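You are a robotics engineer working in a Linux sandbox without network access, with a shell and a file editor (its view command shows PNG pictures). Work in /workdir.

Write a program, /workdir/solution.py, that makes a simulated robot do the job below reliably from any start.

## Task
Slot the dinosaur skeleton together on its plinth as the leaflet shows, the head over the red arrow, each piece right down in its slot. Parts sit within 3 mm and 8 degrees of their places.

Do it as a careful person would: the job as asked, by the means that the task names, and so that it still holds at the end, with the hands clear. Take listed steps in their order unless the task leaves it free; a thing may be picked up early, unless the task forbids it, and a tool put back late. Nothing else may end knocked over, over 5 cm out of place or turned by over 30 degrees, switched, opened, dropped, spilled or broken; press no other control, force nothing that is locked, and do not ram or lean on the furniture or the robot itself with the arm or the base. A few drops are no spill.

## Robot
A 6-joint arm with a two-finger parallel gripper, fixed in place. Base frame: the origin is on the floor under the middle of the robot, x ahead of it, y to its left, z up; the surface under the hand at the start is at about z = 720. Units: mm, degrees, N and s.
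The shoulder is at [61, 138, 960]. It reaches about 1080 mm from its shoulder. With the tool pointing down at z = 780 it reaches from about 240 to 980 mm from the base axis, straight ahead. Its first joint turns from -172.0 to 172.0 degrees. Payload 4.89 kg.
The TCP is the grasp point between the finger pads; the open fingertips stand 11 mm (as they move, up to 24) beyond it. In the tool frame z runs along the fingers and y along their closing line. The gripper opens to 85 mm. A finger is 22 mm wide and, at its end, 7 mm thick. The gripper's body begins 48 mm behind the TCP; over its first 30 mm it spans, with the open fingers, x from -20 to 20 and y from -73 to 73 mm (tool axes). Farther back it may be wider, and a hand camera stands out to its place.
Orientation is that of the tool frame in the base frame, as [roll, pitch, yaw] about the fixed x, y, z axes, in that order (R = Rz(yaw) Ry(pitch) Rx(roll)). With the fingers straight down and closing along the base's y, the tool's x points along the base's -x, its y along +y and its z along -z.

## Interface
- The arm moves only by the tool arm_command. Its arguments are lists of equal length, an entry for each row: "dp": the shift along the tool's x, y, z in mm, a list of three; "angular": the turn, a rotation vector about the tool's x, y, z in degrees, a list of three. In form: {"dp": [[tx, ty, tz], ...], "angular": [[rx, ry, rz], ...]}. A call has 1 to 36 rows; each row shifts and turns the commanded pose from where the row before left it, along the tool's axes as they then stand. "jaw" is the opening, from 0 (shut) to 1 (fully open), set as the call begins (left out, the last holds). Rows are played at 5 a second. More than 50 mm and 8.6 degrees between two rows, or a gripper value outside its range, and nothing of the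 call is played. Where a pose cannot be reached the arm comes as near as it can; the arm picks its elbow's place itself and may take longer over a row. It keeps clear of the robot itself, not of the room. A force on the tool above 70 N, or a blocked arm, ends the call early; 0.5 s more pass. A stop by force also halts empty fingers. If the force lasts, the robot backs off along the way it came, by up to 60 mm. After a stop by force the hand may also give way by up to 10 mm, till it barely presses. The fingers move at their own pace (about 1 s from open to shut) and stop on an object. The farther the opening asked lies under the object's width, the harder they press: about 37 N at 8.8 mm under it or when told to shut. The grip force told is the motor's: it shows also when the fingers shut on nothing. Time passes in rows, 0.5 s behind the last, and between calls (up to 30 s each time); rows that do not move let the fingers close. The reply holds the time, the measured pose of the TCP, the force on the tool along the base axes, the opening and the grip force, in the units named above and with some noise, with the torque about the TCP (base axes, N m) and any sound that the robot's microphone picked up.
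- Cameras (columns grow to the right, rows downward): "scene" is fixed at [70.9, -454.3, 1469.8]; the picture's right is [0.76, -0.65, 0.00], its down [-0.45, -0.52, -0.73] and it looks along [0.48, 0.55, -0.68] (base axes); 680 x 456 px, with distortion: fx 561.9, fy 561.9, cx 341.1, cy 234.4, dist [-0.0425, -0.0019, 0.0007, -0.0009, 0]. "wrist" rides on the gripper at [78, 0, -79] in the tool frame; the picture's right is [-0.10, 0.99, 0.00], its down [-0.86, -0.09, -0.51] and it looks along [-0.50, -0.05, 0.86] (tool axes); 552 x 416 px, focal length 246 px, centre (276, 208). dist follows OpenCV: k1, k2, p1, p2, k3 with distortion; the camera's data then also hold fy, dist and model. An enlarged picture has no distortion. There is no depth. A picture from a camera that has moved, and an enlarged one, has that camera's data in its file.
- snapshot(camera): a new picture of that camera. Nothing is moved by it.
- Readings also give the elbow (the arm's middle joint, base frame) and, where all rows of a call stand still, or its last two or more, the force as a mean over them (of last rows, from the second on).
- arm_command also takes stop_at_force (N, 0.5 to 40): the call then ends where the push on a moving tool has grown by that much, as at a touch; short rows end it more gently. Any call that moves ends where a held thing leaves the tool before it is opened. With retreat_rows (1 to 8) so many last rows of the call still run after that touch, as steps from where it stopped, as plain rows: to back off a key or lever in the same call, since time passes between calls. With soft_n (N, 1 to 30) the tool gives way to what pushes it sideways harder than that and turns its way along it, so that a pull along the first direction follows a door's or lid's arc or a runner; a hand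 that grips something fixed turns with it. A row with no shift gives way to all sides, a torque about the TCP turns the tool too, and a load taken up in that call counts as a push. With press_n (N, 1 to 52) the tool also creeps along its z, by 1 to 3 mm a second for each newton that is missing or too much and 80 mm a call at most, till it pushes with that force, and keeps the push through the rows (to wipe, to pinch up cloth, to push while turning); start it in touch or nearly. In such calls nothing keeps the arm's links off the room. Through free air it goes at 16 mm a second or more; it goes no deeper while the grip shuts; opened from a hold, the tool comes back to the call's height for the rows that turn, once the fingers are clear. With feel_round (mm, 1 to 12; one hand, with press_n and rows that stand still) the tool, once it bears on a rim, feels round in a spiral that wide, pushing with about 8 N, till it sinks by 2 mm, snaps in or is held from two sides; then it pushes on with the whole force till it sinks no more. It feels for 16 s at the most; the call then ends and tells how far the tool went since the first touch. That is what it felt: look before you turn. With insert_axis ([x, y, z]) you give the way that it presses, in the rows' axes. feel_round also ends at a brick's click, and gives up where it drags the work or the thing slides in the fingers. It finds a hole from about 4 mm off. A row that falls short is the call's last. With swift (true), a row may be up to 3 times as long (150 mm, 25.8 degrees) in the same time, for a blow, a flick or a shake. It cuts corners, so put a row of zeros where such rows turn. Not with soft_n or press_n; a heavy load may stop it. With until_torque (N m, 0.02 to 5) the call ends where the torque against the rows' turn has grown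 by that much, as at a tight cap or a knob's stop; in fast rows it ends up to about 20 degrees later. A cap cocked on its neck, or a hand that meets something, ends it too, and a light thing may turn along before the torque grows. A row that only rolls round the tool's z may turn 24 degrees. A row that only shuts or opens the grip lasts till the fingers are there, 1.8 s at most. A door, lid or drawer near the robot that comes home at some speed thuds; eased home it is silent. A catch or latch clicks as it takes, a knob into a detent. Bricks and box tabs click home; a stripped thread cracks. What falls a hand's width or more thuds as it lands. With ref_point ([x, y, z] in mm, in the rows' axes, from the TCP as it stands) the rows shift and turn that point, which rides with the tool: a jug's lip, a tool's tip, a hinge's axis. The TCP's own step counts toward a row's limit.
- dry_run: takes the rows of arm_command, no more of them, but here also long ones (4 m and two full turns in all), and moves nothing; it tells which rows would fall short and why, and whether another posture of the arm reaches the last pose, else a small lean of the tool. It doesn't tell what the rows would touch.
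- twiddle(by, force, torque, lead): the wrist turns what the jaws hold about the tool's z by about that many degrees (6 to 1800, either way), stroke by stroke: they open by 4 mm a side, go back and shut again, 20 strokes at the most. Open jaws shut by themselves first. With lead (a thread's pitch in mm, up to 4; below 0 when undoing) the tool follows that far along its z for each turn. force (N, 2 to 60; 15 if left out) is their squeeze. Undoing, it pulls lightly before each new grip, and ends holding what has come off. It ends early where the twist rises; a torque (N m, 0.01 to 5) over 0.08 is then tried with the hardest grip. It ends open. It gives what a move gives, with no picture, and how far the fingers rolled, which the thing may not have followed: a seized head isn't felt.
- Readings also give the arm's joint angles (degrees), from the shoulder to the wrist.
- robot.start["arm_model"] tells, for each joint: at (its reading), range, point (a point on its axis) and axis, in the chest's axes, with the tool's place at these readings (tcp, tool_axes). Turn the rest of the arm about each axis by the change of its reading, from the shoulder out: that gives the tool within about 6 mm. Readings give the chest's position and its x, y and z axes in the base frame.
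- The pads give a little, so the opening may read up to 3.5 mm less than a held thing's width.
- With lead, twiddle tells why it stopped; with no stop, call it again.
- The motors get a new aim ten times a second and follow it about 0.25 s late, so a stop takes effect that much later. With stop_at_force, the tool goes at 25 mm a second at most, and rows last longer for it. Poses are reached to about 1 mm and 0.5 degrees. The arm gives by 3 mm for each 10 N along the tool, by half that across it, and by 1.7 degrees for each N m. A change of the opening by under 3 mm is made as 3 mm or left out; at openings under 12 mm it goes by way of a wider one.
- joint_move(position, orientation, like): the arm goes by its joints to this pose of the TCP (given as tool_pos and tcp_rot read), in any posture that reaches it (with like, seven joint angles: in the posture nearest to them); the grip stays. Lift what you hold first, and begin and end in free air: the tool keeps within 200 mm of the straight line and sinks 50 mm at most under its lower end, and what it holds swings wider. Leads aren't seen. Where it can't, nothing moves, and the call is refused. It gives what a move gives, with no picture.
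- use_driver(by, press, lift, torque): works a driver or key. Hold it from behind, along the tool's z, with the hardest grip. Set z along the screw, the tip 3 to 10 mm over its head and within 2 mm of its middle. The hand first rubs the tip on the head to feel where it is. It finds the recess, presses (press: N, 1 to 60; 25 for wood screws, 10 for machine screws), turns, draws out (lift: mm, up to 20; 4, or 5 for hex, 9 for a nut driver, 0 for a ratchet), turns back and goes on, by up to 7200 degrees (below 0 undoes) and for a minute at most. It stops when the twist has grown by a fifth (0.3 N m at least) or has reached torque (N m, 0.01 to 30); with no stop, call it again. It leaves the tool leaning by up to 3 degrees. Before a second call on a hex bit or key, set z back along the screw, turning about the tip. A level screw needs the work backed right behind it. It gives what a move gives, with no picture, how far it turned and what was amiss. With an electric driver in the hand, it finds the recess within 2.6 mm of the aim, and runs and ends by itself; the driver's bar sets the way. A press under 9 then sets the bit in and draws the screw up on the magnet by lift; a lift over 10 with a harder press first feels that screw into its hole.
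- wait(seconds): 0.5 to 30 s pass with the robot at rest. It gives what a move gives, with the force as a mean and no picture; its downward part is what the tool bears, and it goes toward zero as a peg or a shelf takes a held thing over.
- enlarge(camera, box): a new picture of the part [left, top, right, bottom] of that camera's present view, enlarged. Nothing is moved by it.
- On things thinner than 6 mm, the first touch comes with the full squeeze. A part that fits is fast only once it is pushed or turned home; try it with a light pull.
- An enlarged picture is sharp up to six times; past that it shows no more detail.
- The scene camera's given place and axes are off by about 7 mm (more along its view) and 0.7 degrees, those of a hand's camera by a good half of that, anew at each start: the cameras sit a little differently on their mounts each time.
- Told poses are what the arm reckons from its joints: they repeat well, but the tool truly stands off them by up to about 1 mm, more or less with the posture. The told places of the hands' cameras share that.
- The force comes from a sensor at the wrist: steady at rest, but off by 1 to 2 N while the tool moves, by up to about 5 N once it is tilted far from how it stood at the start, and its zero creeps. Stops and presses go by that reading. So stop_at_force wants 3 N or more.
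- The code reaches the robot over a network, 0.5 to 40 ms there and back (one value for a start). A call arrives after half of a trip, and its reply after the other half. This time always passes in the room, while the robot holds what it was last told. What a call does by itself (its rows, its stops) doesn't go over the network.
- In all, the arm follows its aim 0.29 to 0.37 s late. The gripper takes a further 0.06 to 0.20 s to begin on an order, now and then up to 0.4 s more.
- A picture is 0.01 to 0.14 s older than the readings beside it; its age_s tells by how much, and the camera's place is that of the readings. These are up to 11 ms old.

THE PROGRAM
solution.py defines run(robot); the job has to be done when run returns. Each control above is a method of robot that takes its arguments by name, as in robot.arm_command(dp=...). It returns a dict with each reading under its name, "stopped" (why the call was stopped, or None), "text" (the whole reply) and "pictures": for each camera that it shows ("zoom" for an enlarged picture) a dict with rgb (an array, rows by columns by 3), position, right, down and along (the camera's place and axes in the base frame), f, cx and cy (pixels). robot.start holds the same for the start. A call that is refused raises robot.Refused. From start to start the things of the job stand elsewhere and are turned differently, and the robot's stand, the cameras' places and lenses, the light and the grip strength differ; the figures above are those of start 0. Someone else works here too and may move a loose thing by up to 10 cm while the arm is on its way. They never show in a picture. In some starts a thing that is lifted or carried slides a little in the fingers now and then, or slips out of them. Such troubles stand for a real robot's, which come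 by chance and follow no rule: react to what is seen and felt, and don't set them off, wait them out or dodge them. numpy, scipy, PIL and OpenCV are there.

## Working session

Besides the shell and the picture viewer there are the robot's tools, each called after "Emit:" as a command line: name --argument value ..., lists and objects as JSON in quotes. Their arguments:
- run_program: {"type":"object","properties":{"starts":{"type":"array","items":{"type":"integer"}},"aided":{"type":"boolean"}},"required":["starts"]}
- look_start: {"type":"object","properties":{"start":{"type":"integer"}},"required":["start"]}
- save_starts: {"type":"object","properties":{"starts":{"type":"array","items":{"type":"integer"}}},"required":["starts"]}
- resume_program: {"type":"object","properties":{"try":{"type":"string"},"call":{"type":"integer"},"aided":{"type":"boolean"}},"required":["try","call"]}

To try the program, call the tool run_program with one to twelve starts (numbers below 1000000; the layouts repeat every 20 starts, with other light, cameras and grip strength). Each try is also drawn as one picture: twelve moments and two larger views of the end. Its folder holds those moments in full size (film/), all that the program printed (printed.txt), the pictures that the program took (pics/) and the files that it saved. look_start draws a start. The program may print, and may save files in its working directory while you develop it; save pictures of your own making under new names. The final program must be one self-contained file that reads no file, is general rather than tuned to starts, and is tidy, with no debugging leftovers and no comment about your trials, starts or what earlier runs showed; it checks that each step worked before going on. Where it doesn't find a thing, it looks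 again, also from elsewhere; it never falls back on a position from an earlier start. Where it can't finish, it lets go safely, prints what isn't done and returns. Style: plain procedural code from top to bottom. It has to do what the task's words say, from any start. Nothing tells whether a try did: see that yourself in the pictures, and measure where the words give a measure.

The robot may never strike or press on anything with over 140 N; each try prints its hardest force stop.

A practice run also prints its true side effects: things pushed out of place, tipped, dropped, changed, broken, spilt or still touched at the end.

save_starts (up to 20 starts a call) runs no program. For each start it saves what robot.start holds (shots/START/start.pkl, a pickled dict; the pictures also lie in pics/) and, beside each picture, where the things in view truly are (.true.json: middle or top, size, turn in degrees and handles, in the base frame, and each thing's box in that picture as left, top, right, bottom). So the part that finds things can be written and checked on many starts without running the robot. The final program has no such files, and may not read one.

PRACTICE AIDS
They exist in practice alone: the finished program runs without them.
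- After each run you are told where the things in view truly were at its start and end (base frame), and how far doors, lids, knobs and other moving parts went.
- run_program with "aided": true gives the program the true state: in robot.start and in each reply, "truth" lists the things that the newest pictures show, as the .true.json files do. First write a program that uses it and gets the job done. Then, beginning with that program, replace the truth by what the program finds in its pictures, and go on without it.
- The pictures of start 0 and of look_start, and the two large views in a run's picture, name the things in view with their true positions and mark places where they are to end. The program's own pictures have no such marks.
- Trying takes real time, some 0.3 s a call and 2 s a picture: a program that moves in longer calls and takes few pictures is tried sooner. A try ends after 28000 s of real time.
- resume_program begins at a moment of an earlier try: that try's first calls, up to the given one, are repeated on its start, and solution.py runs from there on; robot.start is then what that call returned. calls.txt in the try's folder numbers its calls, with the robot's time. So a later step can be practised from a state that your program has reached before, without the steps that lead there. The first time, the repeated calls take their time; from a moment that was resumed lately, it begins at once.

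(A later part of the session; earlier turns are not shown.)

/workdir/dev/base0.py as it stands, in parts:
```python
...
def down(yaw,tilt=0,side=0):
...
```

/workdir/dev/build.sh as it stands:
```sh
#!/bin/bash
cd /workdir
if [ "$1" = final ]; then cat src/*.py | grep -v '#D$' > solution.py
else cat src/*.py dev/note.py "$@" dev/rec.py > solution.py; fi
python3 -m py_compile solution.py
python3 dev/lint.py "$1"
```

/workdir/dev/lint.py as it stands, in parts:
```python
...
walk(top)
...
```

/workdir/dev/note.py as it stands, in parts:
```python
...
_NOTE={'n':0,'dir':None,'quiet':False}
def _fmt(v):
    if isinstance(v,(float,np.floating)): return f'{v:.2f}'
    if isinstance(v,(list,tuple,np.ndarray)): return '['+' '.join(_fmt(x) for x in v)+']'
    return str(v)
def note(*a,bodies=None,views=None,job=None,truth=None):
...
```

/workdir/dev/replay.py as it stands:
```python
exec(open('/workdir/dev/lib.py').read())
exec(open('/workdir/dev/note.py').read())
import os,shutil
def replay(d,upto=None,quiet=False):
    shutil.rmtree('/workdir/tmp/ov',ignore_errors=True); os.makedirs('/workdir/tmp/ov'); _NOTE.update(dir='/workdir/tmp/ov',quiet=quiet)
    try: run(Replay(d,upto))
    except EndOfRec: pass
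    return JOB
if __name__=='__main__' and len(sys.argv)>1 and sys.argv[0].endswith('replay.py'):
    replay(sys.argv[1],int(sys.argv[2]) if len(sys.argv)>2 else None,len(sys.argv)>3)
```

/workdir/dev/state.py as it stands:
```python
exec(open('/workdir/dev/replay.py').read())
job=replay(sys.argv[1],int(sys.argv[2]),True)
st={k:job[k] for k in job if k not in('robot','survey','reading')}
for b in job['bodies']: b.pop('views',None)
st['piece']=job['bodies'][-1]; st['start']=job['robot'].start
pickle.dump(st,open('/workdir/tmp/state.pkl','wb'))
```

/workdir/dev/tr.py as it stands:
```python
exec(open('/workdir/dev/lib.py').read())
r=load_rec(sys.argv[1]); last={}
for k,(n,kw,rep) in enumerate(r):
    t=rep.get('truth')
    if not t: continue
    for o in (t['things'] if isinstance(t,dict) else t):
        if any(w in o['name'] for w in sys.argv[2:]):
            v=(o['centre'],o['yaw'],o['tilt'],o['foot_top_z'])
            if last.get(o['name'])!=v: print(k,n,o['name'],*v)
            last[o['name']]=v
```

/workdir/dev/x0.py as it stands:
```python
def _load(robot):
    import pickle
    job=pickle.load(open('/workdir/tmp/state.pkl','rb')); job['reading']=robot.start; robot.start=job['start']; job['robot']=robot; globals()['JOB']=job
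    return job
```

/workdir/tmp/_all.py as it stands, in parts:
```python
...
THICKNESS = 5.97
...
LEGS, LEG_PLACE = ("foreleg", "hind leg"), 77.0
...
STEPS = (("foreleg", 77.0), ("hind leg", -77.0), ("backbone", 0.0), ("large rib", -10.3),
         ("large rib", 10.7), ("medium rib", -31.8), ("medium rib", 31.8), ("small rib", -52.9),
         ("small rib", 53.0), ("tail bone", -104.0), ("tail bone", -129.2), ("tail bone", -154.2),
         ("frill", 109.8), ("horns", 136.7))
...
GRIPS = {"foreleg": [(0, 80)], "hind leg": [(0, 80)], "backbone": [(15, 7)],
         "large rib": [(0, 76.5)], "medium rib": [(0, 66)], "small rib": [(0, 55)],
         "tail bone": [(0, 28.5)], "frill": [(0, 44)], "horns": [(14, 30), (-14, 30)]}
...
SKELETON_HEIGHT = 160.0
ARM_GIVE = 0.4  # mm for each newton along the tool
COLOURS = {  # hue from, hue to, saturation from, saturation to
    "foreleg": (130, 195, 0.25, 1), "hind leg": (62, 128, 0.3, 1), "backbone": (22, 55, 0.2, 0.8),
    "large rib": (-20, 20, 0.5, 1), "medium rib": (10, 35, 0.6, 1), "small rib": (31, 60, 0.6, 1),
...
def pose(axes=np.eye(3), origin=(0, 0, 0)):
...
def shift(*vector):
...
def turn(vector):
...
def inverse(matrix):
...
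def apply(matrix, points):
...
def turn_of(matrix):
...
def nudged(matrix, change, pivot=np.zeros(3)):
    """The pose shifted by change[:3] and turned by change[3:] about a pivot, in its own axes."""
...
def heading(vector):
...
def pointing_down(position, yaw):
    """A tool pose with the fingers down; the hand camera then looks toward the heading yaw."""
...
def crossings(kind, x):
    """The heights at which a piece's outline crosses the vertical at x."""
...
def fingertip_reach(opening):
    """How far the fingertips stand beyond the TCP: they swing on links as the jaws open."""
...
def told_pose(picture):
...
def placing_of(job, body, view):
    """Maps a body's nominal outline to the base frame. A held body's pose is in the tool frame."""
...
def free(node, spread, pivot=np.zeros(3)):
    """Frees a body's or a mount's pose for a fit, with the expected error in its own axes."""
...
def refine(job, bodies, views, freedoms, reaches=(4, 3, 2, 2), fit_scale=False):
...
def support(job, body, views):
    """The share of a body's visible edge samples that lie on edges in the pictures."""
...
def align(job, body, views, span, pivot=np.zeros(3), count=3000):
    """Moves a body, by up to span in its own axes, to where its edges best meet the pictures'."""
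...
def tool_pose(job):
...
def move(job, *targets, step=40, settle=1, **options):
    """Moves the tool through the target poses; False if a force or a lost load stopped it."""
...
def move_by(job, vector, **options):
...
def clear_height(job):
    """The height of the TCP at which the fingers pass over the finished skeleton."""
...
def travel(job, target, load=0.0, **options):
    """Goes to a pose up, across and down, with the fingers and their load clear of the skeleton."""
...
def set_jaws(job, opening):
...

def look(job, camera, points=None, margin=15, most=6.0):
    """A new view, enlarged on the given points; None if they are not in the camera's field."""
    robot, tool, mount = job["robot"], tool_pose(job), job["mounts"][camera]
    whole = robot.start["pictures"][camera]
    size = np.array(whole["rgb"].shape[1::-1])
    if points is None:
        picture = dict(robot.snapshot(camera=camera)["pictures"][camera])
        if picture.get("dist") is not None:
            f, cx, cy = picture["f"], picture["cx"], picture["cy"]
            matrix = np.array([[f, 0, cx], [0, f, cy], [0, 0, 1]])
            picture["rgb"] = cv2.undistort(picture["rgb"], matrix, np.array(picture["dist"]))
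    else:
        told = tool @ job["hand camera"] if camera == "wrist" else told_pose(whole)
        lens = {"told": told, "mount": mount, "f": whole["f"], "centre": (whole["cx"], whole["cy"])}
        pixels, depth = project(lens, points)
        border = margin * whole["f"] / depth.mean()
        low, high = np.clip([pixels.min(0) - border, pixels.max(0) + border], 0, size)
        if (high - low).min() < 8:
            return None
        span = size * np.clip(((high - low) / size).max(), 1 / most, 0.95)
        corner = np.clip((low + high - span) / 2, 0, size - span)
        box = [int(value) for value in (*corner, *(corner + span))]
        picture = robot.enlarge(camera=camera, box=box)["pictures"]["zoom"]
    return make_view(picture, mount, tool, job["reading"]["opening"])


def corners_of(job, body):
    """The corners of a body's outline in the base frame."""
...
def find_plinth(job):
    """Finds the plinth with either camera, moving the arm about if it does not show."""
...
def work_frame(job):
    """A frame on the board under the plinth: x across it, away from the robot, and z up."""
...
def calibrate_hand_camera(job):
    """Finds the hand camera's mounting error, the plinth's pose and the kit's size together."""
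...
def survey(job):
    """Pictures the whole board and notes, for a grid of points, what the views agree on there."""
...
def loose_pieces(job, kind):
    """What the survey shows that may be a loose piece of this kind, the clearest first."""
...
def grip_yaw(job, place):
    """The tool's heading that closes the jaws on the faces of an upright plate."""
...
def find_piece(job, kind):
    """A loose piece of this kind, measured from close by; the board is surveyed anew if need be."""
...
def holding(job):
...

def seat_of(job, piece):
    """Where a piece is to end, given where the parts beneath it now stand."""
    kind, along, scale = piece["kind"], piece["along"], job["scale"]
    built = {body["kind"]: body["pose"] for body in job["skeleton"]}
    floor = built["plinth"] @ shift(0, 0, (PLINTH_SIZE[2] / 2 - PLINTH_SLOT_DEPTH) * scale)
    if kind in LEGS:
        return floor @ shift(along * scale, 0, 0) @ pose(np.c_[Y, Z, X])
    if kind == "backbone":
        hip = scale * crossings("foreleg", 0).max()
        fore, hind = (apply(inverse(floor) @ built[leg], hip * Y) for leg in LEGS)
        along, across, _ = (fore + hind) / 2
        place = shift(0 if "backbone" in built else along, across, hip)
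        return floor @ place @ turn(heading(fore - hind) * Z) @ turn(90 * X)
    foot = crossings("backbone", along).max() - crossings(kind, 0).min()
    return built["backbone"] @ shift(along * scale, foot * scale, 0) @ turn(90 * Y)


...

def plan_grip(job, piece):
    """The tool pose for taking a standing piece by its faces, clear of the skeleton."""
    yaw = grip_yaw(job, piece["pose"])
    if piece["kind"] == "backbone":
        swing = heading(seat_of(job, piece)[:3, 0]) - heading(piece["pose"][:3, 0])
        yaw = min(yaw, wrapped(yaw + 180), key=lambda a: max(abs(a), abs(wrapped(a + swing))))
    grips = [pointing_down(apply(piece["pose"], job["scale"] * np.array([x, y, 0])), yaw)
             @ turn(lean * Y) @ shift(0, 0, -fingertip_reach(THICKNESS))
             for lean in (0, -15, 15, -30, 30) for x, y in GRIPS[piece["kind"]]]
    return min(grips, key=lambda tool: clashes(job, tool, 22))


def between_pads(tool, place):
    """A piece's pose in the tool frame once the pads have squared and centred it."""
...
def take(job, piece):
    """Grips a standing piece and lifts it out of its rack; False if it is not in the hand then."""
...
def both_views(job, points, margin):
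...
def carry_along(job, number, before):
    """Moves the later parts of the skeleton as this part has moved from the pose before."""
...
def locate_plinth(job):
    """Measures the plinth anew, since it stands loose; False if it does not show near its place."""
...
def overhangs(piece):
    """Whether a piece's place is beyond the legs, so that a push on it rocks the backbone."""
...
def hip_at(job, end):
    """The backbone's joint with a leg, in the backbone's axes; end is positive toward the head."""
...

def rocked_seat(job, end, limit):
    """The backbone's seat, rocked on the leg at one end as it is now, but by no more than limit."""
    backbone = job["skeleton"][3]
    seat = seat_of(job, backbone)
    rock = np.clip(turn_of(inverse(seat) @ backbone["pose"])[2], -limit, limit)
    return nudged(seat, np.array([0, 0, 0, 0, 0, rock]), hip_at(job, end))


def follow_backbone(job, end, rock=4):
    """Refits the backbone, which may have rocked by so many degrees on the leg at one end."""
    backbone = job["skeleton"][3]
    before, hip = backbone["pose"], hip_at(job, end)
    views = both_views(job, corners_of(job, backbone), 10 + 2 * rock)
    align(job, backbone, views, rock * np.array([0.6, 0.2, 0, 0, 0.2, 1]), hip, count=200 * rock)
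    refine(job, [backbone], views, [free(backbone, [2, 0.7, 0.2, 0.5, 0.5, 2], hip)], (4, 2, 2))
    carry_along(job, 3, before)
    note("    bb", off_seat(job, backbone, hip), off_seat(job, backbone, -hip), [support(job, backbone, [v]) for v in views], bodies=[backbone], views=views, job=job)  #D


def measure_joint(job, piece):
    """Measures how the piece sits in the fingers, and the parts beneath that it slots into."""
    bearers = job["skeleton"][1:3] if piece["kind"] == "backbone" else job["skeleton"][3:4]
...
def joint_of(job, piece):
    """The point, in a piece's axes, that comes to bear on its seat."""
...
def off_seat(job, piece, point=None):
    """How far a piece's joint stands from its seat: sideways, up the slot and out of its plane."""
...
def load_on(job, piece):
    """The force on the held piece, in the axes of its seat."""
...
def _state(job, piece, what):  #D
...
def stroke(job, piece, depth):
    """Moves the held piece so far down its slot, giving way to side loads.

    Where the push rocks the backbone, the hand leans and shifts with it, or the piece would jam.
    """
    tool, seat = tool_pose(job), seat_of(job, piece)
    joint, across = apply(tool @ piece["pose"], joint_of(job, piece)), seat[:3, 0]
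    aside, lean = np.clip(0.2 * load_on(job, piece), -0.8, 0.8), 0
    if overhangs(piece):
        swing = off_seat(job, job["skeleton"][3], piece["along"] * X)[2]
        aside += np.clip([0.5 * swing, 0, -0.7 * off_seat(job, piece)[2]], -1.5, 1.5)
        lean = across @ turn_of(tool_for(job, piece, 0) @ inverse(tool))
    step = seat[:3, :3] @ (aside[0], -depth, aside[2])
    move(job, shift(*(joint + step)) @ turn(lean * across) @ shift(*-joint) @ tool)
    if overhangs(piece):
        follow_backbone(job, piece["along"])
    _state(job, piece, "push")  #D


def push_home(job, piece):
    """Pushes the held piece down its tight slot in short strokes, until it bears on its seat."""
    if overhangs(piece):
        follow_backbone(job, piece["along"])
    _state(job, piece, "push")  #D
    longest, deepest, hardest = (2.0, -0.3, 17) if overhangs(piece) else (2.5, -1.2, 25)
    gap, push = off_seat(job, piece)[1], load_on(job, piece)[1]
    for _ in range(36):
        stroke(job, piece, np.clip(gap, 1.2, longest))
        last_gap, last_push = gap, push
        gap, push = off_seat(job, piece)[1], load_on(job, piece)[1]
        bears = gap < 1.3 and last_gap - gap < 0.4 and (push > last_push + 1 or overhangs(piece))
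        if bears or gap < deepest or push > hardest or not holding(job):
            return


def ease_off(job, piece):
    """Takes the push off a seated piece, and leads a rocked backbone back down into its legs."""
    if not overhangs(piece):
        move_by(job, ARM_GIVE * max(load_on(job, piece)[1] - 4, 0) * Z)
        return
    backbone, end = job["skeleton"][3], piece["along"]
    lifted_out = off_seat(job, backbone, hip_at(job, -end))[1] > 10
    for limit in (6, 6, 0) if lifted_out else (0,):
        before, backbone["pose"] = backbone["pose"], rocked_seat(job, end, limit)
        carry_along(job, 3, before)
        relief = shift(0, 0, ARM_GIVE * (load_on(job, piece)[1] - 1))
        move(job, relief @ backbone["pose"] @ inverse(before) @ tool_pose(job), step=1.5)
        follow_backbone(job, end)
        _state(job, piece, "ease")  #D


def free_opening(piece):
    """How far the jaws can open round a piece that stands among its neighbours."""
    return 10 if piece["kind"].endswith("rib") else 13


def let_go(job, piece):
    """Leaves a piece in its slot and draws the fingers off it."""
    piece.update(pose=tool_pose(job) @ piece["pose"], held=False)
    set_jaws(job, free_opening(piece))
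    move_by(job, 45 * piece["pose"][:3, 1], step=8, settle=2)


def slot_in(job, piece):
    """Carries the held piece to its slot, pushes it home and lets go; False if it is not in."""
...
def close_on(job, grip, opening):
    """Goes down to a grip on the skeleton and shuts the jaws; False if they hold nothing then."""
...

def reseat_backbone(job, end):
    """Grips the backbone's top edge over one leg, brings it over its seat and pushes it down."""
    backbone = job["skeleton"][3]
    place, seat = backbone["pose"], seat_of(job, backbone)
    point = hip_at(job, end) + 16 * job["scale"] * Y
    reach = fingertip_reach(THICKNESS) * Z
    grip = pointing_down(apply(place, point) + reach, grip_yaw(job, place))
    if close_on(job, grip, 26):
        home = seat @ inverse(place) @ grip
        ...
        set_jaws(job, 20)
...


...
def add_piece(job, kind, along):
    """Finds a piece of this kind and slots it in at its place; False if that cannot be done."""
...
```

```bash
cd /workdir && python3 - <<'E'
s=open('/workdir/dev/state.py').read()
s=s.replace("pickle.dump(st,open('/workdir/tmp/state.pkl','wb'))","""st['survey']={'pieces':job['survey']['pieces']}
for kind in {k for k,_ in STEPS[len(job['skeleton']):]}:
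    if kind not in st['survey']['pieces']: st['survey']['pieces'][kind]=loose_pieces(dict(job,bodies=job['skeleton']),kind)
pickle.dump(st,open('/workdir/tmp/state.pkl','wb'))""")
open('/workdir/dev/state.py','w').write(s)
E
python3 dev/state.py 025_start5 474
cat > dev/ed.py <<'E'
class Ed:
    def __init__(s,name):
        import glob; s.p=glob.glob(f'/workdir/src/{name}*')[0]; s.s=open(s.p).read()
    def __enter__(s): return s
    def __exit__(s,t,*a):
        if t is None: open(s.p,'w').write(s.s)
    def sub(s,start,end,new):
        a=s.s.index(start); b=s.s.index(end,a) if end else len(s.s); s.s=s.s[:a]+new+s.s[b:]
    def rep(s,old,new):
        assert s.s.count(old)==1,(s.s.count(old),old); s.s=s.s.replace(old,new)
E
python3 - <<'E'
exec(open('/workdir/dev/ed.py').read())
with Ed('80') as e:
    e.sub('def rocked_seat','def follow_backbone','')
    e.rep('''bodies=[backbone], views=views, job=job)  #D


def measure_joint''','''bodies=[backbone], views=views, job=job)  #D
    return views


def measure_joint''')
    e.rep('''    move(job, shift(*(joint + step)) @ turn(lean * across) @ shift(*-joint) @ tool)
    if overhangs(piece):
        follow_backbone(job, piece["along"])
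    _state(job, piece, "push")  #D
''','''    move(job, shift(*(joint + step)) @ turn(lean * across) @ shift(*-joint) @ tool)
''')
    e.sub('def push_home','def free_opening','''def push_home(job, piece):
    """Pushes the held piece down its tight slot in short strokes, until it bears on its seat."""
    longest, deepest, hardest = (2.2, -0.3, 17) if overhangs(piece) else (2.5, -1.2, 25)
    last_gap = last_push = np.inf
    for _ in range(40):
        push = load_on(job, piece)[1]
        if push * (abs(piece["along"]) - LEG_PLACE) > ROCKING_TORQUE:
            follow_backbone(job, piece["along"])
        _state(job, piece, "push")  #D
        gap = off_seat(job, piece)[1]
        bears = gap < 1.3 and last_gap - gap < 0.4 and (push > last_push + 1 or overhangs(piece))
        if bears or gap < deepest or push > hardest or not holding(job):
            return
        stroke(job, piece, np.clip(gap, 1.2, longest))
        last_gap, last_push = gap, push


def ease_off(job, piece):
    """Takes the push off a seated piece, and leads a rocked backbone back down to its other leg."""
    if not overhangs(piece):
        move_by(job, ARM_GIVE * max(load_on(job, piece)[1] - 4, 0) * Z)
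        return
    backbone, relief = job["skeleton"][3], shift(0, 0, ARM_GIVE * (load_on(job, piece)[1] - 1))
    before, seat = backbone["pose"], seat_of(job, backbone)
    rock = np.clip(0.7 * turn_of(inverse(seat) @ before)[2], -5.5, 5.5)
    backbone["pose"] = nudged(seat, np.array([0, 0, 0, 0, 0, rock]), hip_at(job, piece["along"]))
    carry_along(job, 3, before)
    move(job, relief @ backbone["pose"] @ inverse(before) @ tool_pose(job), step=1.5)
    _state(job, piece, "ease")  #D


''')
    e.rep('''    move_by(job, 45 * piece["pose"][:3, 1], step=8, settle=2)''','''    move_by(job, 45 * piece["pose"][:3, 1], step=8, settle=0)''')
    e.sub('def reseat_backbone',None,'''def hover_over(job, along):
    """Brings the hand camera over a place along the skeleton."""
    x, y, _ = apply(job["plinth"]["pose"], along * job["scale"] * X)
    ahead = heading(work_frame(job)[:3, 0])
    travel(job, pointing_down((x, y, clear_height(job)), ahead), settle=2)


def reseat_backbone(job, end, views):
    """Grips the backbone's top edge over one leg, guides it into that leg and pushes it down."""
    backbone, leg, scale = job["skeleton"][3], job["skeleton"][1 if end > 0 else 2], job["scale"]
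    place, seat, hip = backbone["pose"], seat_of(job, backbone), hip_at(job, end)
    align(job, leg, views, [0, 0, 0, 6, 0, 0], count=100)
    refine(job, [leg], views, [free(leg, [0.1, 0.1, 0.2, 3, 0.2, 0.05])])
    astray = (hip_of(job, leg) - apply(place, hip - 11 * scale * Y)) * (1, 1, 0)
    gap = off_seat(job, backbone, hip)[1]
    note("  leg", off_seat(job, leg, 92 * Y), astray, [support(job, leg, [v]) for v in views], bodies=[leg], views=views, job=job)  #D
    grip = grip_from_above(apply(place, hip + 16 * scale * Y), grip_yaw(job, place))
    if close_on(job, grip, 26):
        if gap > 9:
            move(job, shift(0, 0, 2) @ grip, shift(*(astray + 2 * Z)) @ grip, step=1.5)
            move(job, shift(*(astray + (7 - gap) * Z)) @ grip, step=1.2, stop_at_force=8)
        home = seat @ inverse(place) @ grip
        note("  entered", (tool_pose(job) - home)[:3, 3], job["reading"]["force"], (job["reading"]["stopped"] or "")[:50])  #D
        move(job, shift(0, 0, -4) @ home, step=1.2, stop_at_force=12)
        note("  reseat", (tool_pose(job) - home)[:3, 3], job["reading"]["force"], (job["reading"]["stopped"] or "")[:50])  #D
        ease_off(job, backbone)
        set_jaws(job, 20)


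def settle_backbone(job, end):
    """Sees that the backbone is right down in both legs, with these upright; False if it is not."""
    backbone = job["skeleton"][3]
    for allowed in (1.2, 1.2, 1.4, 1.6, 2.0, 2.5):
        hover_over(job, -30 * np.sign(end))
        locate_plinth(job)
        views = follow_backbone(job, end, 10)
        offsets = {end: off_seat(job, backbone, hip_at(job, end)) for end in (1, -1)}
        higher = max(offsets, key=lambda end: offsets[end][1])
        note("BACK", *offsets.values())  #D
        if abs(offsets[higher][0]) < allowed and offsets[higher][1] < allowed:
            return True
        reseat_backbone(job, higher, views)
    return False


def settle_piece(job, piece):
    """Sees that a placed piece is right down, and pushes again if not; False if it stays proud."""
    kind, along, joint = piece["kind"], piece["along"], joint_of(job, piece)
    if kind == "backbone":
        return settle_backbone(job, 1)
    for allowed in (1.8, 2.0, 2.3, 2.6):
        if overhangs(piece) and not settle_backbone(job, along):
            return False
        hover_over(job, along + 60 * np.sign(along))
        piece["pose"] = seat_of(job, piece) @ shift(0, max(off_seat(job, piece)[1], 0), 0)
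        views = both_views(job, corners_of(job, piece), 15)
        align(job, piece, views, [0, 5, 0.5, 5, 2, 2], joint, count=1500)
        refine(job, [piece], views, [free(piece, [0.3, 2, 0.5, 1.5, 1.5, 1.5], joint)])
        note("CHECK", kind, off_seat(job, piece), turn_of(inverse(seat_of(job, piece)) @ piece["pose"]), support(job, piece, views), bodies=[piece], views=views, job=job)  #D
        if off_seat(job, piece)[1] < allowed:
            return True
        point = apply(placing_of(job, piece, None), (*GRIPS[kind][0], 0))
        if close_on(job, grip_from_above(point, grip_yaw(job, piece["pose"])), free_opening(piece)):
            piece.update(pose=between_pads(tool_pose(job), piece["pose"]), held=True)
            push_home(job, piece)
            ease_off(job, piece)
            let_go(job, piece)
    return False
''')
with Ed('70') as e:
    e.rep('''def seat_of(job, piece):''','''def hip_of(job, leg):
    """The end of a placed leg's slot."""
    return apply(placing_of(job, leg, None), crossings(leg["kind"], 0).max() * Y)


def seat_of(job, piece):''')
    e.rep('''(apply(inverse(floor) @ built[leg], hip * Y) for leg in LEGS)''','''apply(inverse(floor), [hip_of(job, leg) for leg in job["skeleton"][1:3]])''')
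    e.rep('''def plan_grip(job, piece):''','''def grip_from_above(point, yaw, lean=0):
    """The tool pose that has the fingertips at a point when they are shut on a plate."""
    return pointing_down(point, yaw) @ turn(lean * Y) @ shift(0, 0, -fingertip_reach(THICKNESS))


def plan_grip(job, piece):''')
    e.sub('    grips = [pointing_down','             for lean','''    grips = [grip_from_above(apply(placing_of(job, piece, None), (x, y, 0)), yaw, lean)
''')
with Ed('20') as e:
    e.rep('along the tool\n','along the tool\nROCKING_TORQUE = 140.0  # N mm about a leg, from which on the backbone may lift off the other\n')
E
sed -i 's/^def _fmt(v):/draw=globals().get("draw")\ndef _fmt(v):/' dev/note.py
cat > dev/x1.py <<'E'
def run(robot):
    job=_load(robot); piece=job['piece']
    job['bodies']=job['skeleton']
    if not (slot_in(job,piece) and settle_piece(job,piece)): return print('failed')
    for kind, along in STEPS[len(job['skeleton'])-1:]:
        if not add_piece(job, kind, along): return print("Not done:", kind)
    move_by(job, 80 * Z)
E
dev/build.sh dev/x0.py dev/x1.py
```

```text
(no output)
```

Emit:
resume_program --try "025_start5" --call 474 --aided true

```text
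start 5: the program ran to its end; ended at 901 s after 261 calls; force stops 0; side effects: none; picture: runs/026_start5/film.png
truly, at the start (base frame, mm): hind leg piece middle [564.0, 99.0, 782.0], turned 87.0 degrees; foreleg piece middle [541.0, -311.0, 782.0], turned 87.0 degrees; backbone middle [713.0, -65.0, 758.0], turned 98.0 degrees; small rib middle [570.0, 200.0, 762.0], turned 87.0 degrees; medium rib middle [538.0, -379.0, 768.0], turned 87.0 degrees; large rib middle [568.0, 166.0, 773.0], turned 87.0 degrees; large rib middle [511.0, -450.0, 772.0], turned 93.0 degrees; medium rib middle [574.0, 267.0, 768.0], turned 87.0 degrees; small rib middle [543.0, -278.0, 762.0], turned 87.0 degrees; tail bone middle [566.0, 133.0, 748.0], turned 87.0 degrees; tail bone middle [572.0, 234.0, 748.0], turned 87.0 degrees; tail bone middle [536.0, -413.0, 748.0], turned 87.0 degrees; neck frill middle [676.0, -394.0, 763.0], turned 87.0 degrees; horn piece middle [538.0, -345.0, 755.0], turned 87.0 degrees; dinosaur plinth middle [603.0, -92.0, 734.0], turned -93.0 degrees; black work board middle [598.0, -92.0, 728.0], turned -93.0 degrees
truly, at the end (base frame, mm): hind leg piece middle [608.0, -13.0, 785.0], turned 87.0 degrees; foreleg piece middle [599.0, -171.0, 785.0], turned 87.0 degrees; backbone middle [604.0, -86.0, 829.0], turned -93.0 degrees; small rib middle [607.0, -37.0, 839.0], turned 87.0 degrees; medium rib middle [602.0, -124.0, 836.0], turned 87.0 degrees; large rib middle [603.0, -103.0, 833.0], turned 87.0 degrees; large rib middle [604.0, -81.0, 833.0], turned 87.0 degrees; medium rib middle [606.0, -58.0, 837.0], turned 87.0 degrees; small rib middle [601.0, -146.0, 838.0], turned 87.0 degrees; tail bone middle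 [609.0, 16.0, 839.0], turned 87.0 degrees; tail bone middle [611.0, 41.0, 831.0], turned 87.0 degrees; tail bone middle [612.0, 67.0, 823.0], turned 86.0 degrees; neck frill middle [597.0, -204.0, 855.0], turned 87.0 degrees; horn piece middle [596.0, -232.0, 848.0], turned 87.0 degrees; dinosaur plinth middle [604.0, -93.0, 734.0], turned -93.0 degrees; black work board middle [598.0, -92.0, 728.0], turned -93.0 degrees
cpu 29
```

```bash
cd /workdir; cat > dev/ov.sh <<'E'
grep 'BACK\|regrip\|reseat\|ease\|CHECK\| leg \[\|entered' /workdir/runs/$1/notes.txt | sed -n "/${2:-.}/,\$p" | sed 's/  */ /g; s/\([0-9]\.[0-9]\)[0-9]/\1/g; s/stopped in row.*/STOP/' | cut -c1-100 | awk '{printf "%s%s", $0, (NR%3? " | ":"\n")}'; echo
E
bash dev/ov.sh 026_start5
```

```text
58 ease [-0.6 -1.0 0.3] [0.2 -0.0 -0.5] 5.5  | 65 BACK [-1.2 18.4 -2.0] [-0.3 1.1 0.0] | 65 leg [0.1 0.2 -0.5] [-1.9 0.5 -0.0] [0.9 0.9]
68 regrip 6.1 [0.2 0.1 1.0] | 70 entered [0.3 5.8 7.6] [1.1 -2.5 3.2]  | 71 reseat [0.0 0.8 -0.3] [-1.2 0.1 10.8] 
78 BACK [-1.5 0.4 0.2] [-1.5 1.1 0.5] | 78 leg [-0.7 0.9 -1.2] [0.3 -0.2 0.0] [0.8 0.9] | 81 regrip 6.1 [0.2 -0.3 0.3]
81 entered [-0.5 1.8 1.2] [0.2 -0.3 0.3]  | 82 reseat [0.9 0.4 0.2] [-1.0 3.2 10.7]  | 89 BACK [0.2 0.6 0.2] [0.2 0.8 -0.0]
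92 CHECK tail bone [0.0 0.3 -0.7] [0.6 2.4 2.0] 0.4 | 135 ease [-0.2 0.0 -0.4] [0.2 0.2 0.1] -0.0  | 142 BACK [-0.1 0.3 0.2] [-0.1 1.5 0.0]
142 leg [-0.6 0.8 -0.5] [0.2 0.2 0.0] [0.7 0.9] | 145 regrip 6.1 [0.5 -0.4 0.6] | 145 entered [0.3 -0.3 0.9] [0.5 -0.4 0.6] 
146 reseat [0.4 -0.1 0.1] [0.6 -0.8 9.3]  | 153 BACK [-0.0 0.3 0.1] [-0.0 0.6 0.2] | 156 CHECK frill [0.1 -1.0 0.1] [-0.2 0.0 0.1] 0.9
226 ease [0.1 -0.8 -1.5] [-0.8 0.1 1.1] -5.4  | 233 BACK [-1.7 0.7 0.3] [-0.8 17.0 0.2] | 233 leg [-0.4 0.7 -1.7] [0.5 -0.3 -0.0] [0.6 0.8]
236 regrip 6.1 [0.6 0.1 1.1] | 238 entered [1.2 -2.6 8.9] [-0.4 2.4 3.8]  | 239 reseat [0.6 0.8 -0.2] [0.4 -0.1 0.8] STOP
246 BACK [-1.3 0.6 0.1] [-1.3 0.0 -0.1] | 246 leg [0.3 0.2 -1.6] [0.2 0.3 0.0] [0.9 0.8] | 249 regrip 6.1 [0.6 -0.1 0.1]
249 entered [-0.0 1.4 0.2] [0.6 -0.1 0.1]  | 250 reseat [0.1 0.9 -0.2] [1.2 2.2 9.2]  | 257 BACK [-1.0 0.1 0.4] [-1.0 0.6 0.0]
260 CHECK horns [0.0 -0.4 0.6] [-2.2 -0.0 -0.4] 0.8 | 
```

```bash
cd /workdir && sed -i 's|^def replay|for _f in os.environ.get("X","").split(): exec(open("/workdir/dev/"+_f+".py").read())\ndef replay|' dev/replay.py && X="x0 x1" python3 dev/replay.py 026_start5 92 q; python3 mont.py tmp/m.png 2 0.9 tmp/ov/092_CHECK_{0,1}.png tmp/ov/089*bb_{0,1}.png; python3 dev/tr.py 026_start5 "tail bone" | grep "^9[12] " 
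```

```text
91 enlarge tail bone [609.0, 14.0, 839.0] 87.0 1 [818.0, 859.0]
91 enlarge tail bone [611.0, 39.0, 831.0] 87.0 4 [811.0, 852.0]
91 enlarge tail bone [612.0, 65.0, 823.0] 86.0 1 [802.0, 843.0]
92 enlarge tail bone [609.0, 14.0, 839.0] 87.0 1 [818.0, 859.0]
92 enlarge tail bone [611.0, 39.0, 831.0] 87.0 4 [811.0, 852.0]
92 enlarge tail bone [612.0, 65.0, 823.0] 86.0 1 [802.0, 843.0]
```

View /workdir/tmp/m.png

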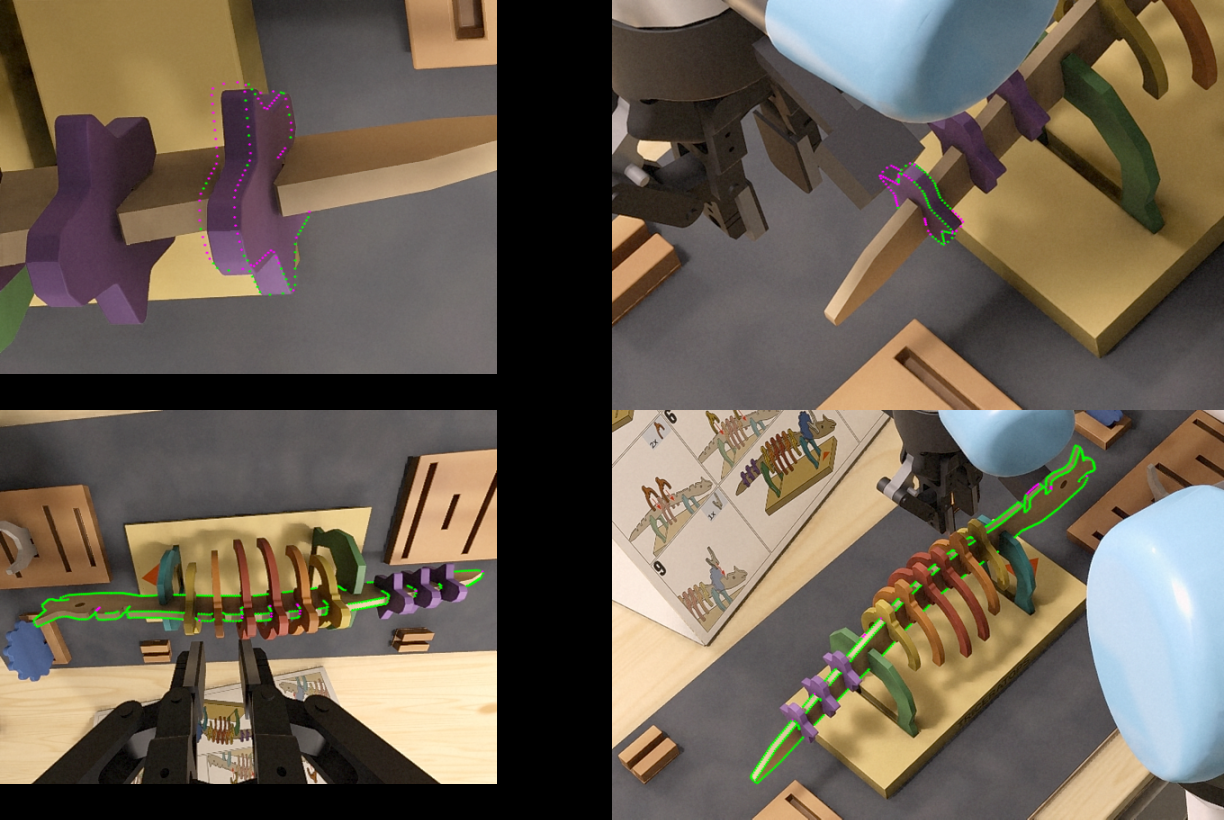

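```bash
cd /workdir && python3 - <<'E'
exec(open('/workdir/dev/ed.py').read())
with Ed('40') as e:
    e.rep(', margin=15, most=6.0):',', margin=15):')
    e.rep('''        span = size * np.clip(((high - low) / size).max(), 1 / most, 0.95)
''','''        least = max(1 / 6, whole["f"] / depth.mean() / 3)  # at most three pixels to the mm
        span = size * min(max(*(high - low) / size, least), 0.95)
''')
with Ed('80') as e:
    e.rep('''def settle_piece(job, piece):''','''def measure_placed(job, piece):
    """Measures a placed piece against the part that it slots into; False if it does not show."""
    hover_over(job, piece["along"] + 60 * np.sign(piece["along"]))
    bearer, joint = job["skeleton"][0 if piece["kind"] in LEGS else 3], joint_of(job, piece)
    piece["pose"] = seat_of(job, piece) @ shift(0, max(off_seat(job, piece)[1], 0), 0)
    views = [dict(view, mount=dict(view["mount"]))
             for view in both_views(job, corners_of(job, piece), 40)]
    cameras = [free(view["mount"], [0.7, 0.7, 0.4, 1e-3, 1e-3, 1e-3]) for view in views]
    refine(job, [bearer], views, cameras, (4, 2))
    align(job, piece, views, [0, 5, 0.5, 5, 2, 2], joint, count=1500)
    refine(job, [bearer, piece], views, [free(piece, [0.2, 2, 0.3, 2, 1.5, 1.5], joint), *cameras])
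    note("CHECK", piece["kind"], off_seat(job, piece), turn_of(inverse(seat_of(job, piece)) @ piece["pose"]), [support(job, piece, [v]) for v in views], bodies=[piece, bearer], views=views, job=job)  #D
    return max(support(job, piece, [view]) for view in views) > 0.45


def settle_piece(job, piece):''')
    e.sub('''        hover_over(job, along + 60''','''        if off_seat(job, piece)[1] < allowed''','''        measure_placed(job, piece)
''')
    e.rep('kind, along, joint = piece["kind"], piece["along"], joint_of(job, piece)','kind, along = piece["kind"], piece["along"]')
    e.rep('''    gap = off_seat(job, backbone, hip)[1]
''','''    aside, gap, _ = off_seat(job, backbone, hip)
''')
    e.rep('''        home = seat @ inverse(place) @ grip
''','''        home = seat @ shift(-np.clip(aside / 2, -0.8, 0.8), 0, 0) @ inverse(place) @ grip
''')
    e.rep('shift(0, 0, -4) @ home, step=1.2, stop_at_force=12','shift(0, 0, -5.5) @ home, step=1.2, stop_at_force=18')
E
cat > dev/x2.py <<'E'
def run(robot):
    job = {"robot": robot, "reading": robot.start, "scale": 1.0, "bodies": [],
           "mounts": {"wrist": {"pose": pose()}, "scene": {"pose": pose()}}}
    globals()["JOB"] = job
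    job["hand camera"] = inverse(tool_pose(job)) @ told_pose(robot.start["pictures"]["wrist"])
    job["plinth"] = find_plinth(job)
    calibrate_hand_camera(job)
    job["bodies"] = job["skeleton"] = [job["plinth"]]
    survey(job)
    note("scale", 1000 * job["scale"], "permille")
    y=job['plinth']['pose'][1,3]
    kinds=['foreleg','large rib','tail bone','frill','small rib'] if y>0 else ['hind leg','medium rib','horns','backbone','tail bone']
    rng=np.random.default_rng(int(abs(y)))
    for kind in kinds:
        piece=find_piece(job,kind); piece['along']=0
        if kind=='backbone': job['skeleton']=job['skeleton']+[{'kind':k,'along':a,'pose':seat_of(job,{'kind':k,'along':a})} for k,a in STEPS[:2]]
        if take(job,piece):
            W=work_frame(job)
            move_by(job,W[:3,:3]@(rng.uniform(0,25) if kind not in('frill','backbone') else -10,rng.uniform(-25,25),rng.uniform(20,90)))
            if kind=='backbone': move(job,tool_pose(job)@turn(15*X))
            set_jaws(job,40); move_by(job,60*Z)
        job['skeleton']=job['bodies']
    survey(job)
    note('surveyed')
    for rows in ({'dp':[[0,0,20]],'angular':[[0,0,0]]},{'dp':[[0,0,0],[0,0,0]],'angular':[[0,0,150],[0,0,150]]},{'dp':[[-900,0,0]],'angular':[[0,0,0]]}):
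        r=robot.dry_run(**rows); print({k:v for k,v in r.items() if k!='pictures'})
E
dev/build.sh dev/x2.py
```

```text
(no output)
```

Emit:
run_program --starts '[0,3]' --aided true

```text
start 0: the program ran to its end; ended at 165 s after 106 calls; force stops 0; side effects: none; picture: runs/027_start0/film.png
truly, at the start (base frame, mm): hind leg piece middle [541.0, -304.0, 786.0], turned 93.0 degrees; foreleg piece middle [534.0, -171.0, 786.0], turned 93.0 degrees; backbone middle [684.0, 86.0, 762.0], turned 102.0 degrees; small rib middle [503.0, 333.0, 766.0], turned 93.0 degrees; medium rib middle [537.0, -238.0, 772.0], turned 93.0 degrees; large rib middle [509.0, 234.0, 778.0], turned 93.0 degrees; large rib middle [505.0, 300.0, 778.0], turned 93.0 degrees; medium rib middle [499.0, 400.0, 772.0], turned 93.0 degrees; small rib middle [532.0, -138.0, 766.0], turned 93.0 degrees; tail bone middle [508.0, 267.0, 752.0], turned 93.0 degrees; tail bone middle [502.0, 367.0, 752.0], turned 93.0 degrees; tail bone middle [540.0, -271.0, 752.0], turned 93.0 degrees; neck frill middle [675.0, -238.0, 767.0], turned 93.0 degrees; horn piece middle [534.0, -205.0, 759.0], turned 93.0 degrees; dinosaur plinth middle [569.0, 51.0, 739.0], turned -87.0 degrees; black work board middle [564.0, 50.0, 733.0], turned -87.0 degrees
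truly, at the end (base frame, mm): hind leg piece middle [541.0, -304.0, 786.0], turned 93.0 degrees; foreleg piece middle [547.0, -203.0, 780.0], turned 79.0 degrees; backbone middle [684.0, 86.0, 762.0], turned 102.0 degrees; small rib middle [503.0, 333.0, 766.0], turned 93.0 degrees; medium rib middle [538.0, -242.0, 772.0], turned 93.0 degrees; large rib middle [509.0, 234.0, 778.0], turned 93.0 degrees; large rib middle [498.0, 314.0, 787.0], turned 92.0 degrees; medium rib middle [499.0, 403.0, 772.0], turned 93.0 degrees; small rib middle [527.0, -166.0, 763.0], turned 91.0 degrees; tail bone middle [508.0, 267.0, 752.0], turned 93.0 degrees; tail bone middle [502.0, 367.0, 752.0], turned 93.0 degrees; tail bone middle [540.0, -271.0, 752.0], turned 93.0 degrees; neck frill middle [676.0, -221.0, 777.0], turned 93.0 degrees; horn piece middle [534.0, -208.0, 759.0], turned 93.0 degrees; dinosaur plinth middle [569.0, 51.0, 739.0], turned -87.0 degrees; black work board middle [564.0, 50.0, 733.0], turned -87.0 degrees
 by 597.0 mm and 0.0 degrees; no clear posture reaches the last pose from here)', 'would fall short': 'row 1 (row 1: joint 3 at its end (1 is at the shoulder); short by 597.0 mm and 0.0 degrees; no clear posture reaches the last pose from here)', 'truth': [{'name': 'hind leg piece', 'centre': [541.0, -304.0, 786.0], 'size': [6.0, 96.0, 108.0], 'yaw': 93.0, 'tilt': 0, 'foot_top_z': [732.0, 840.0]}, {'name': 'foreleg piece', 'centre': [547.0, -203.0, 780.0], 'size': [6.0, 78.0, 108.0], 'yaw': 79.0, 'tilt': 49, 'foot_top_z': [742.0, 817.0]}, {'name': 'backbone', 'centre': [684.0, 86.0, 762.0], 'size': [412.0, 6.0, 66.0], 'yaw': 102.0, 'tilt': 0, 'foot_top_z': [729.0, 795.0]}, {'name': 'small rib', 'centre': [503.0, 333.0, 766.0], 'size': [6.0, 63.0, 68.0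], 'yaw': 93.0, 'tilt': 0, 'foot_top_z': [732.0, 801.0]}, {'name': 'medium rib', 'centre': [538.0, -242.0, 772.0], 'size': [6.0, 78.0, 80.0], 'yaw': 93.0, 'tilt': 7, 'foot_top_z': [732.0, 812.0]}, {'name': 'large rib', 'centre': [509.0, 234.0, 778.0], 'size': [6.0, 91.0, 91.0], 'yaw': 93.0, 'tilt': 0, 'foot_top_z': [732.0, 823.0]}, {'name': 'large rib', 'centre': [498.0, 314.0, 787.0], 'size': [6.0, 91.0, 91.0], 'yaw': 92.0, 'tilt': 0, 'foot_top_z': [742.0, 833.0]}, {'name': 'medium rib', 'centre': [499.0, 403.0, 772.0], 'size': [6.0, 78.0, 80.0], 'yaw': 93.0, 'tilt': 4, 'foot_top_z': [732.0, 813.0]}, {'name': 'small rib', 'centre': [527.0, -166.0, 763.0], 'size': [6.0, 63.0, 68.0], 'yaw': 91.0, 'tilt': 53, 'foot_top_z': [739.0, 788.0]}, {'name': 'tail bone', 'centre': [508.0, 267.0, 752.0], 'size': [6.0, 39.0, 40.0], 'yaw': 93.0, 'tilt': 0, 'foot_top_z': [732.0, 772.0]}, {'name': 'tail bone', 'centre': [502.0, 367.0, 752.0], 'size': [6.0, 39.0, 40.0], 'yaw': 93.0, 'tilt': 0, 'foot_top_z': [732.0, 772.0]}, {'name': 'tail bone', 'centre': [540.0, -271.0, 752.0], 'size': [6.0, 39.0, 40.0], 'yaw': 93.0, 'tilt': 0, 'foot_top_z': [732.0, 772.0]}, {'name': 'neck frill', 'centre': [676.0, -221.0, 777.0], 'size': [6.0, 90.0, 71.0], 'yaw': 93.0, 'tilt': 0, 'foot_top_z': [742.0, 813.0]}, {'name': 'horn piece', 'centre': [534.0, -208.0, 759.0], 'size': [6.0, 52.0, 54.0], 'yaw': 93.0, 'tilt': 7, 'foot_top_z': [732.0, 787.0]}, {'name': 'dinosaur plinth', 'centre': [569.0, 51.0, 739.0], 'size': [265.0, 122.0, 20.0], 'yaw': -87.0, 'tilt': 0, 'foot_top_z': [729.0, 749.0]}, {'name': 'black work board', 'centre': [564.0, 50.0, 733.0], 'size': [784.0, 314.0, 25.0], 'yaw': -87.0, 'tilt': 0, 'foot_top_z': [720.0, 746.0]}]}
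cpu 28

start 3: the program ran to its end; ended at 168 s after 104 calls; force stops 0; side effects: none; picture: runs/027_start3/film.png
truly, at the start (base frame, mm): hind leg piece middle [614.0, 68.0, 772.0], turned -92.0 degrees; foreleg piece middle [597.0, -314.0, 772.0], turned 88.0 degrees; backbone middle [765.0, -73.0, 752.0], turned 88.0 degrees; small rib middle [618.0, 162.0, 753.0], turned -93.0 degrees; medium rib middle [594.0, -377.0, 759.0], turned 88.0 degrees; large rib middle [617.0, 131.0, 764.0], turned -92.0 degrees; large rib middle [592.0, -440.0, 764.0], turned 88.0 degrees; medium rib middle [621.0, 225.0, 759.0], turned 88.0 degrees; small rib middle [599.0, -283.0, 753.0], turned 88.0 degrees; tail bone middle [615.0, 99.0, 740.0], turned 88.0 degrees; tail bone middle [619.0, 194.0, 740.0], turned 88.0 degrees; tail bone middle [593.0, -408.0, 740.0], turned 89.0 degrees; neck frill middle [723.0, -390.0, 754.0], turned 88.0 degrees; horn piece middle [595.0, -346.0, 747.0], turned -93.0 degrees
truly, at the end (base frame, mm): hind leg piece middle [616.0, 86.0, 781.0], turned -92.0 degrees; foreleg piece middle [597.0, -308.0, 772.0], turned 88.0 degrees; backbone middle [754.0, -91.0, 764.0], turned 87.0 degrees; small rib middle [618.0, 161.0, 753.0], turned -93.0 degrees; medium rib middle [595.0, -373.0, 759.0], turned 88.0 degrees; large rib middle [617.0, 131.0, 764.0], turned -92.0 degrees; large rib middle [592.0, -445.0, 764.0], turned 88.0 degrees; medium rib middle [616.0, 200.0, 758.0], turned 137.0 degrees; small rib middle [599.0, -283.0, 753.0], turned 88.0 degrees; tail bone middle [615.0, 99.0, 740.0], turned 88.0 degrees; tail bone middle [593.0, -408.0, 740.0], turned 89.0 degrees; neck frill middle [723.0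, -390.0, 754.0], turned 88.0 degrees; horn piece middle [595.0, -346.0, 747.0], turned -93.0 degrees; dinosaur plinth middle [652.0, -109.0, 728.0], turned -92.0 degrees; black work board middle [648.0, -109.0, 722.0], turned -92.0 degrees
7.0 mm and 0.0 degrees; no clear posture reaches the last pose from here)', 'would fall short': 'row 1 (row 1: joint 3 at its end (1 is at the shoulder); short by 647.0 mm and 0.0 degrees; no clear posture reaches the last pose from here)', 'truth': [{'name': 'hind leg piece', 'centre': [616.0, 86.0, 781.0], 'size': [6.0, 91.0, 102.0], 'yaw': -92.0, 'tilt': 1, 'foot_top_z': [730.0, 832.0]}, {'name': 'foreleg piece', 'centre': [597.0, -308.0, 772.0], 'size': [6.0, 74.0, 102.0], 'yaw': 88.0, 'tilt': 7, 'foot_top_z': [721.0, 823.0]}, {'name': 'backbone', 'centre': [754.0, -91.0, 764.0], 'size': [389.0, 6.0, 62.0], 'yaw': 87.0, 'tilt': 0, 'foot_top_z': [733.0, 796.0]}, {'name': 'small rib', 'centre': [618.0, 161.0, 753.0], 'size': [6.0, 59.0, 65.0], 'yaw': -93.0, 'tilt': 1, 'foot_top_z': [721.0, 786.0]}, {'name': 'medium rib', 'centre': [595.0, -373.0, 759.0], 'size': [6.0, 73.0, 76.0], 'yaw': 88.0, 'tilt': 7, 'foot_top_z': [721.0, 797.0]}, {'name': 'large rib', 'centre': [617.0, 131.0, 764.0], 'size': [6.0, 86.0, 86.0], 'yaw': -92.0, 'tilt': 0, 'foot_top_z': [721.0, 807.0]}, {'name': 'large rib', 'centre': [592.0, -445.0, 764.0], 'size': [6.0, 86.0, 86.0], 'yaw': 88.0, 'tilt': 7, 'foot_top_z': [721.0, 807.0]}, {'name': 'medium rib', 'centre': [616.0, 200.0, 758.0], 'size': [6.0, 73.0, 76.0], 'yaw': 137.0, 'tilt': 67, 'foot_top_z': [728.0, 788.0]}, {'name': 'small rib', 'centre': [599.0, -283.0, 753.0], 'size': [6.0, 59.0, 65.0], 'yaw': 88.0, 'tilt': 0, 'foot_top_z': [721.0, 786.0]}, {'name': 'tail bone', 'centre': [615.0, 99.0, 740.0], 'size':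 [6.0, 37.0, 38.0], 'yaw': 88.0, 'tilt': 0, 'foot_top_z': [721.0, 759.0]}, {'name': 'tail bone', 'centre': [619.0, 192.0, 740.0], 'size': [6.0, 37.0, 38.0], 'yaw': 87.0, 'tilt': 4, 'foot_top_z': [721.0, 759.0]}, {'name': 'tail bone', 'centre': [593.0, -408.0, 740.0], 'size': [6.0, 37.0, 38.0], 'yaw': 89.0, 'tilt': 0, 'foot_top_z': [721.0, 759.0]}, {'name': 'neck frill', 'centre': [723.0, -390.0, 754.0], 'size': [6.0, 85.0, 66.0], 'yaw': 88.0, 'tilt': 0, 'foot_top_z': [721.0, 788.0]}, {'name': 'horn piece', 'centre': [595.0, -346.0, 747.0], 'size': [6.0, 49.0, 51.0], 'yaw': -93.0, 'tilt': 1, 'foot_top_z': [721.0, 773.0]}, {'name': 'dinosaur plinth', 'centre': [652.0, -109.0, 728.0], 'size': [250.0, 116.0, 18.0], 'yaw': -92.0, 'tilt': 0, 'foot_top_z': [718.0, 737.0]}, {'name': 'black work board', 'centre': [648.0, -109.0, 722.0], 'size': [739.0, 296.0, 24.0], 'yaw': -92.0, 'tilt': 0, 'foot_top_z': [710.0, 734.0]}]}
cpu 31
```

```bash
cd /workdir; grep -h surveyed runs/027*/notes.txt; python3 mont.py tmp/m.png 3 0.9 $(for s in 0 3; do ls runs/027_start$s/pics/*wrist.png | tail -5 | sed -n '1p;3p;5p'; done)
```

```text
103 surveyed
101 surveyed
```

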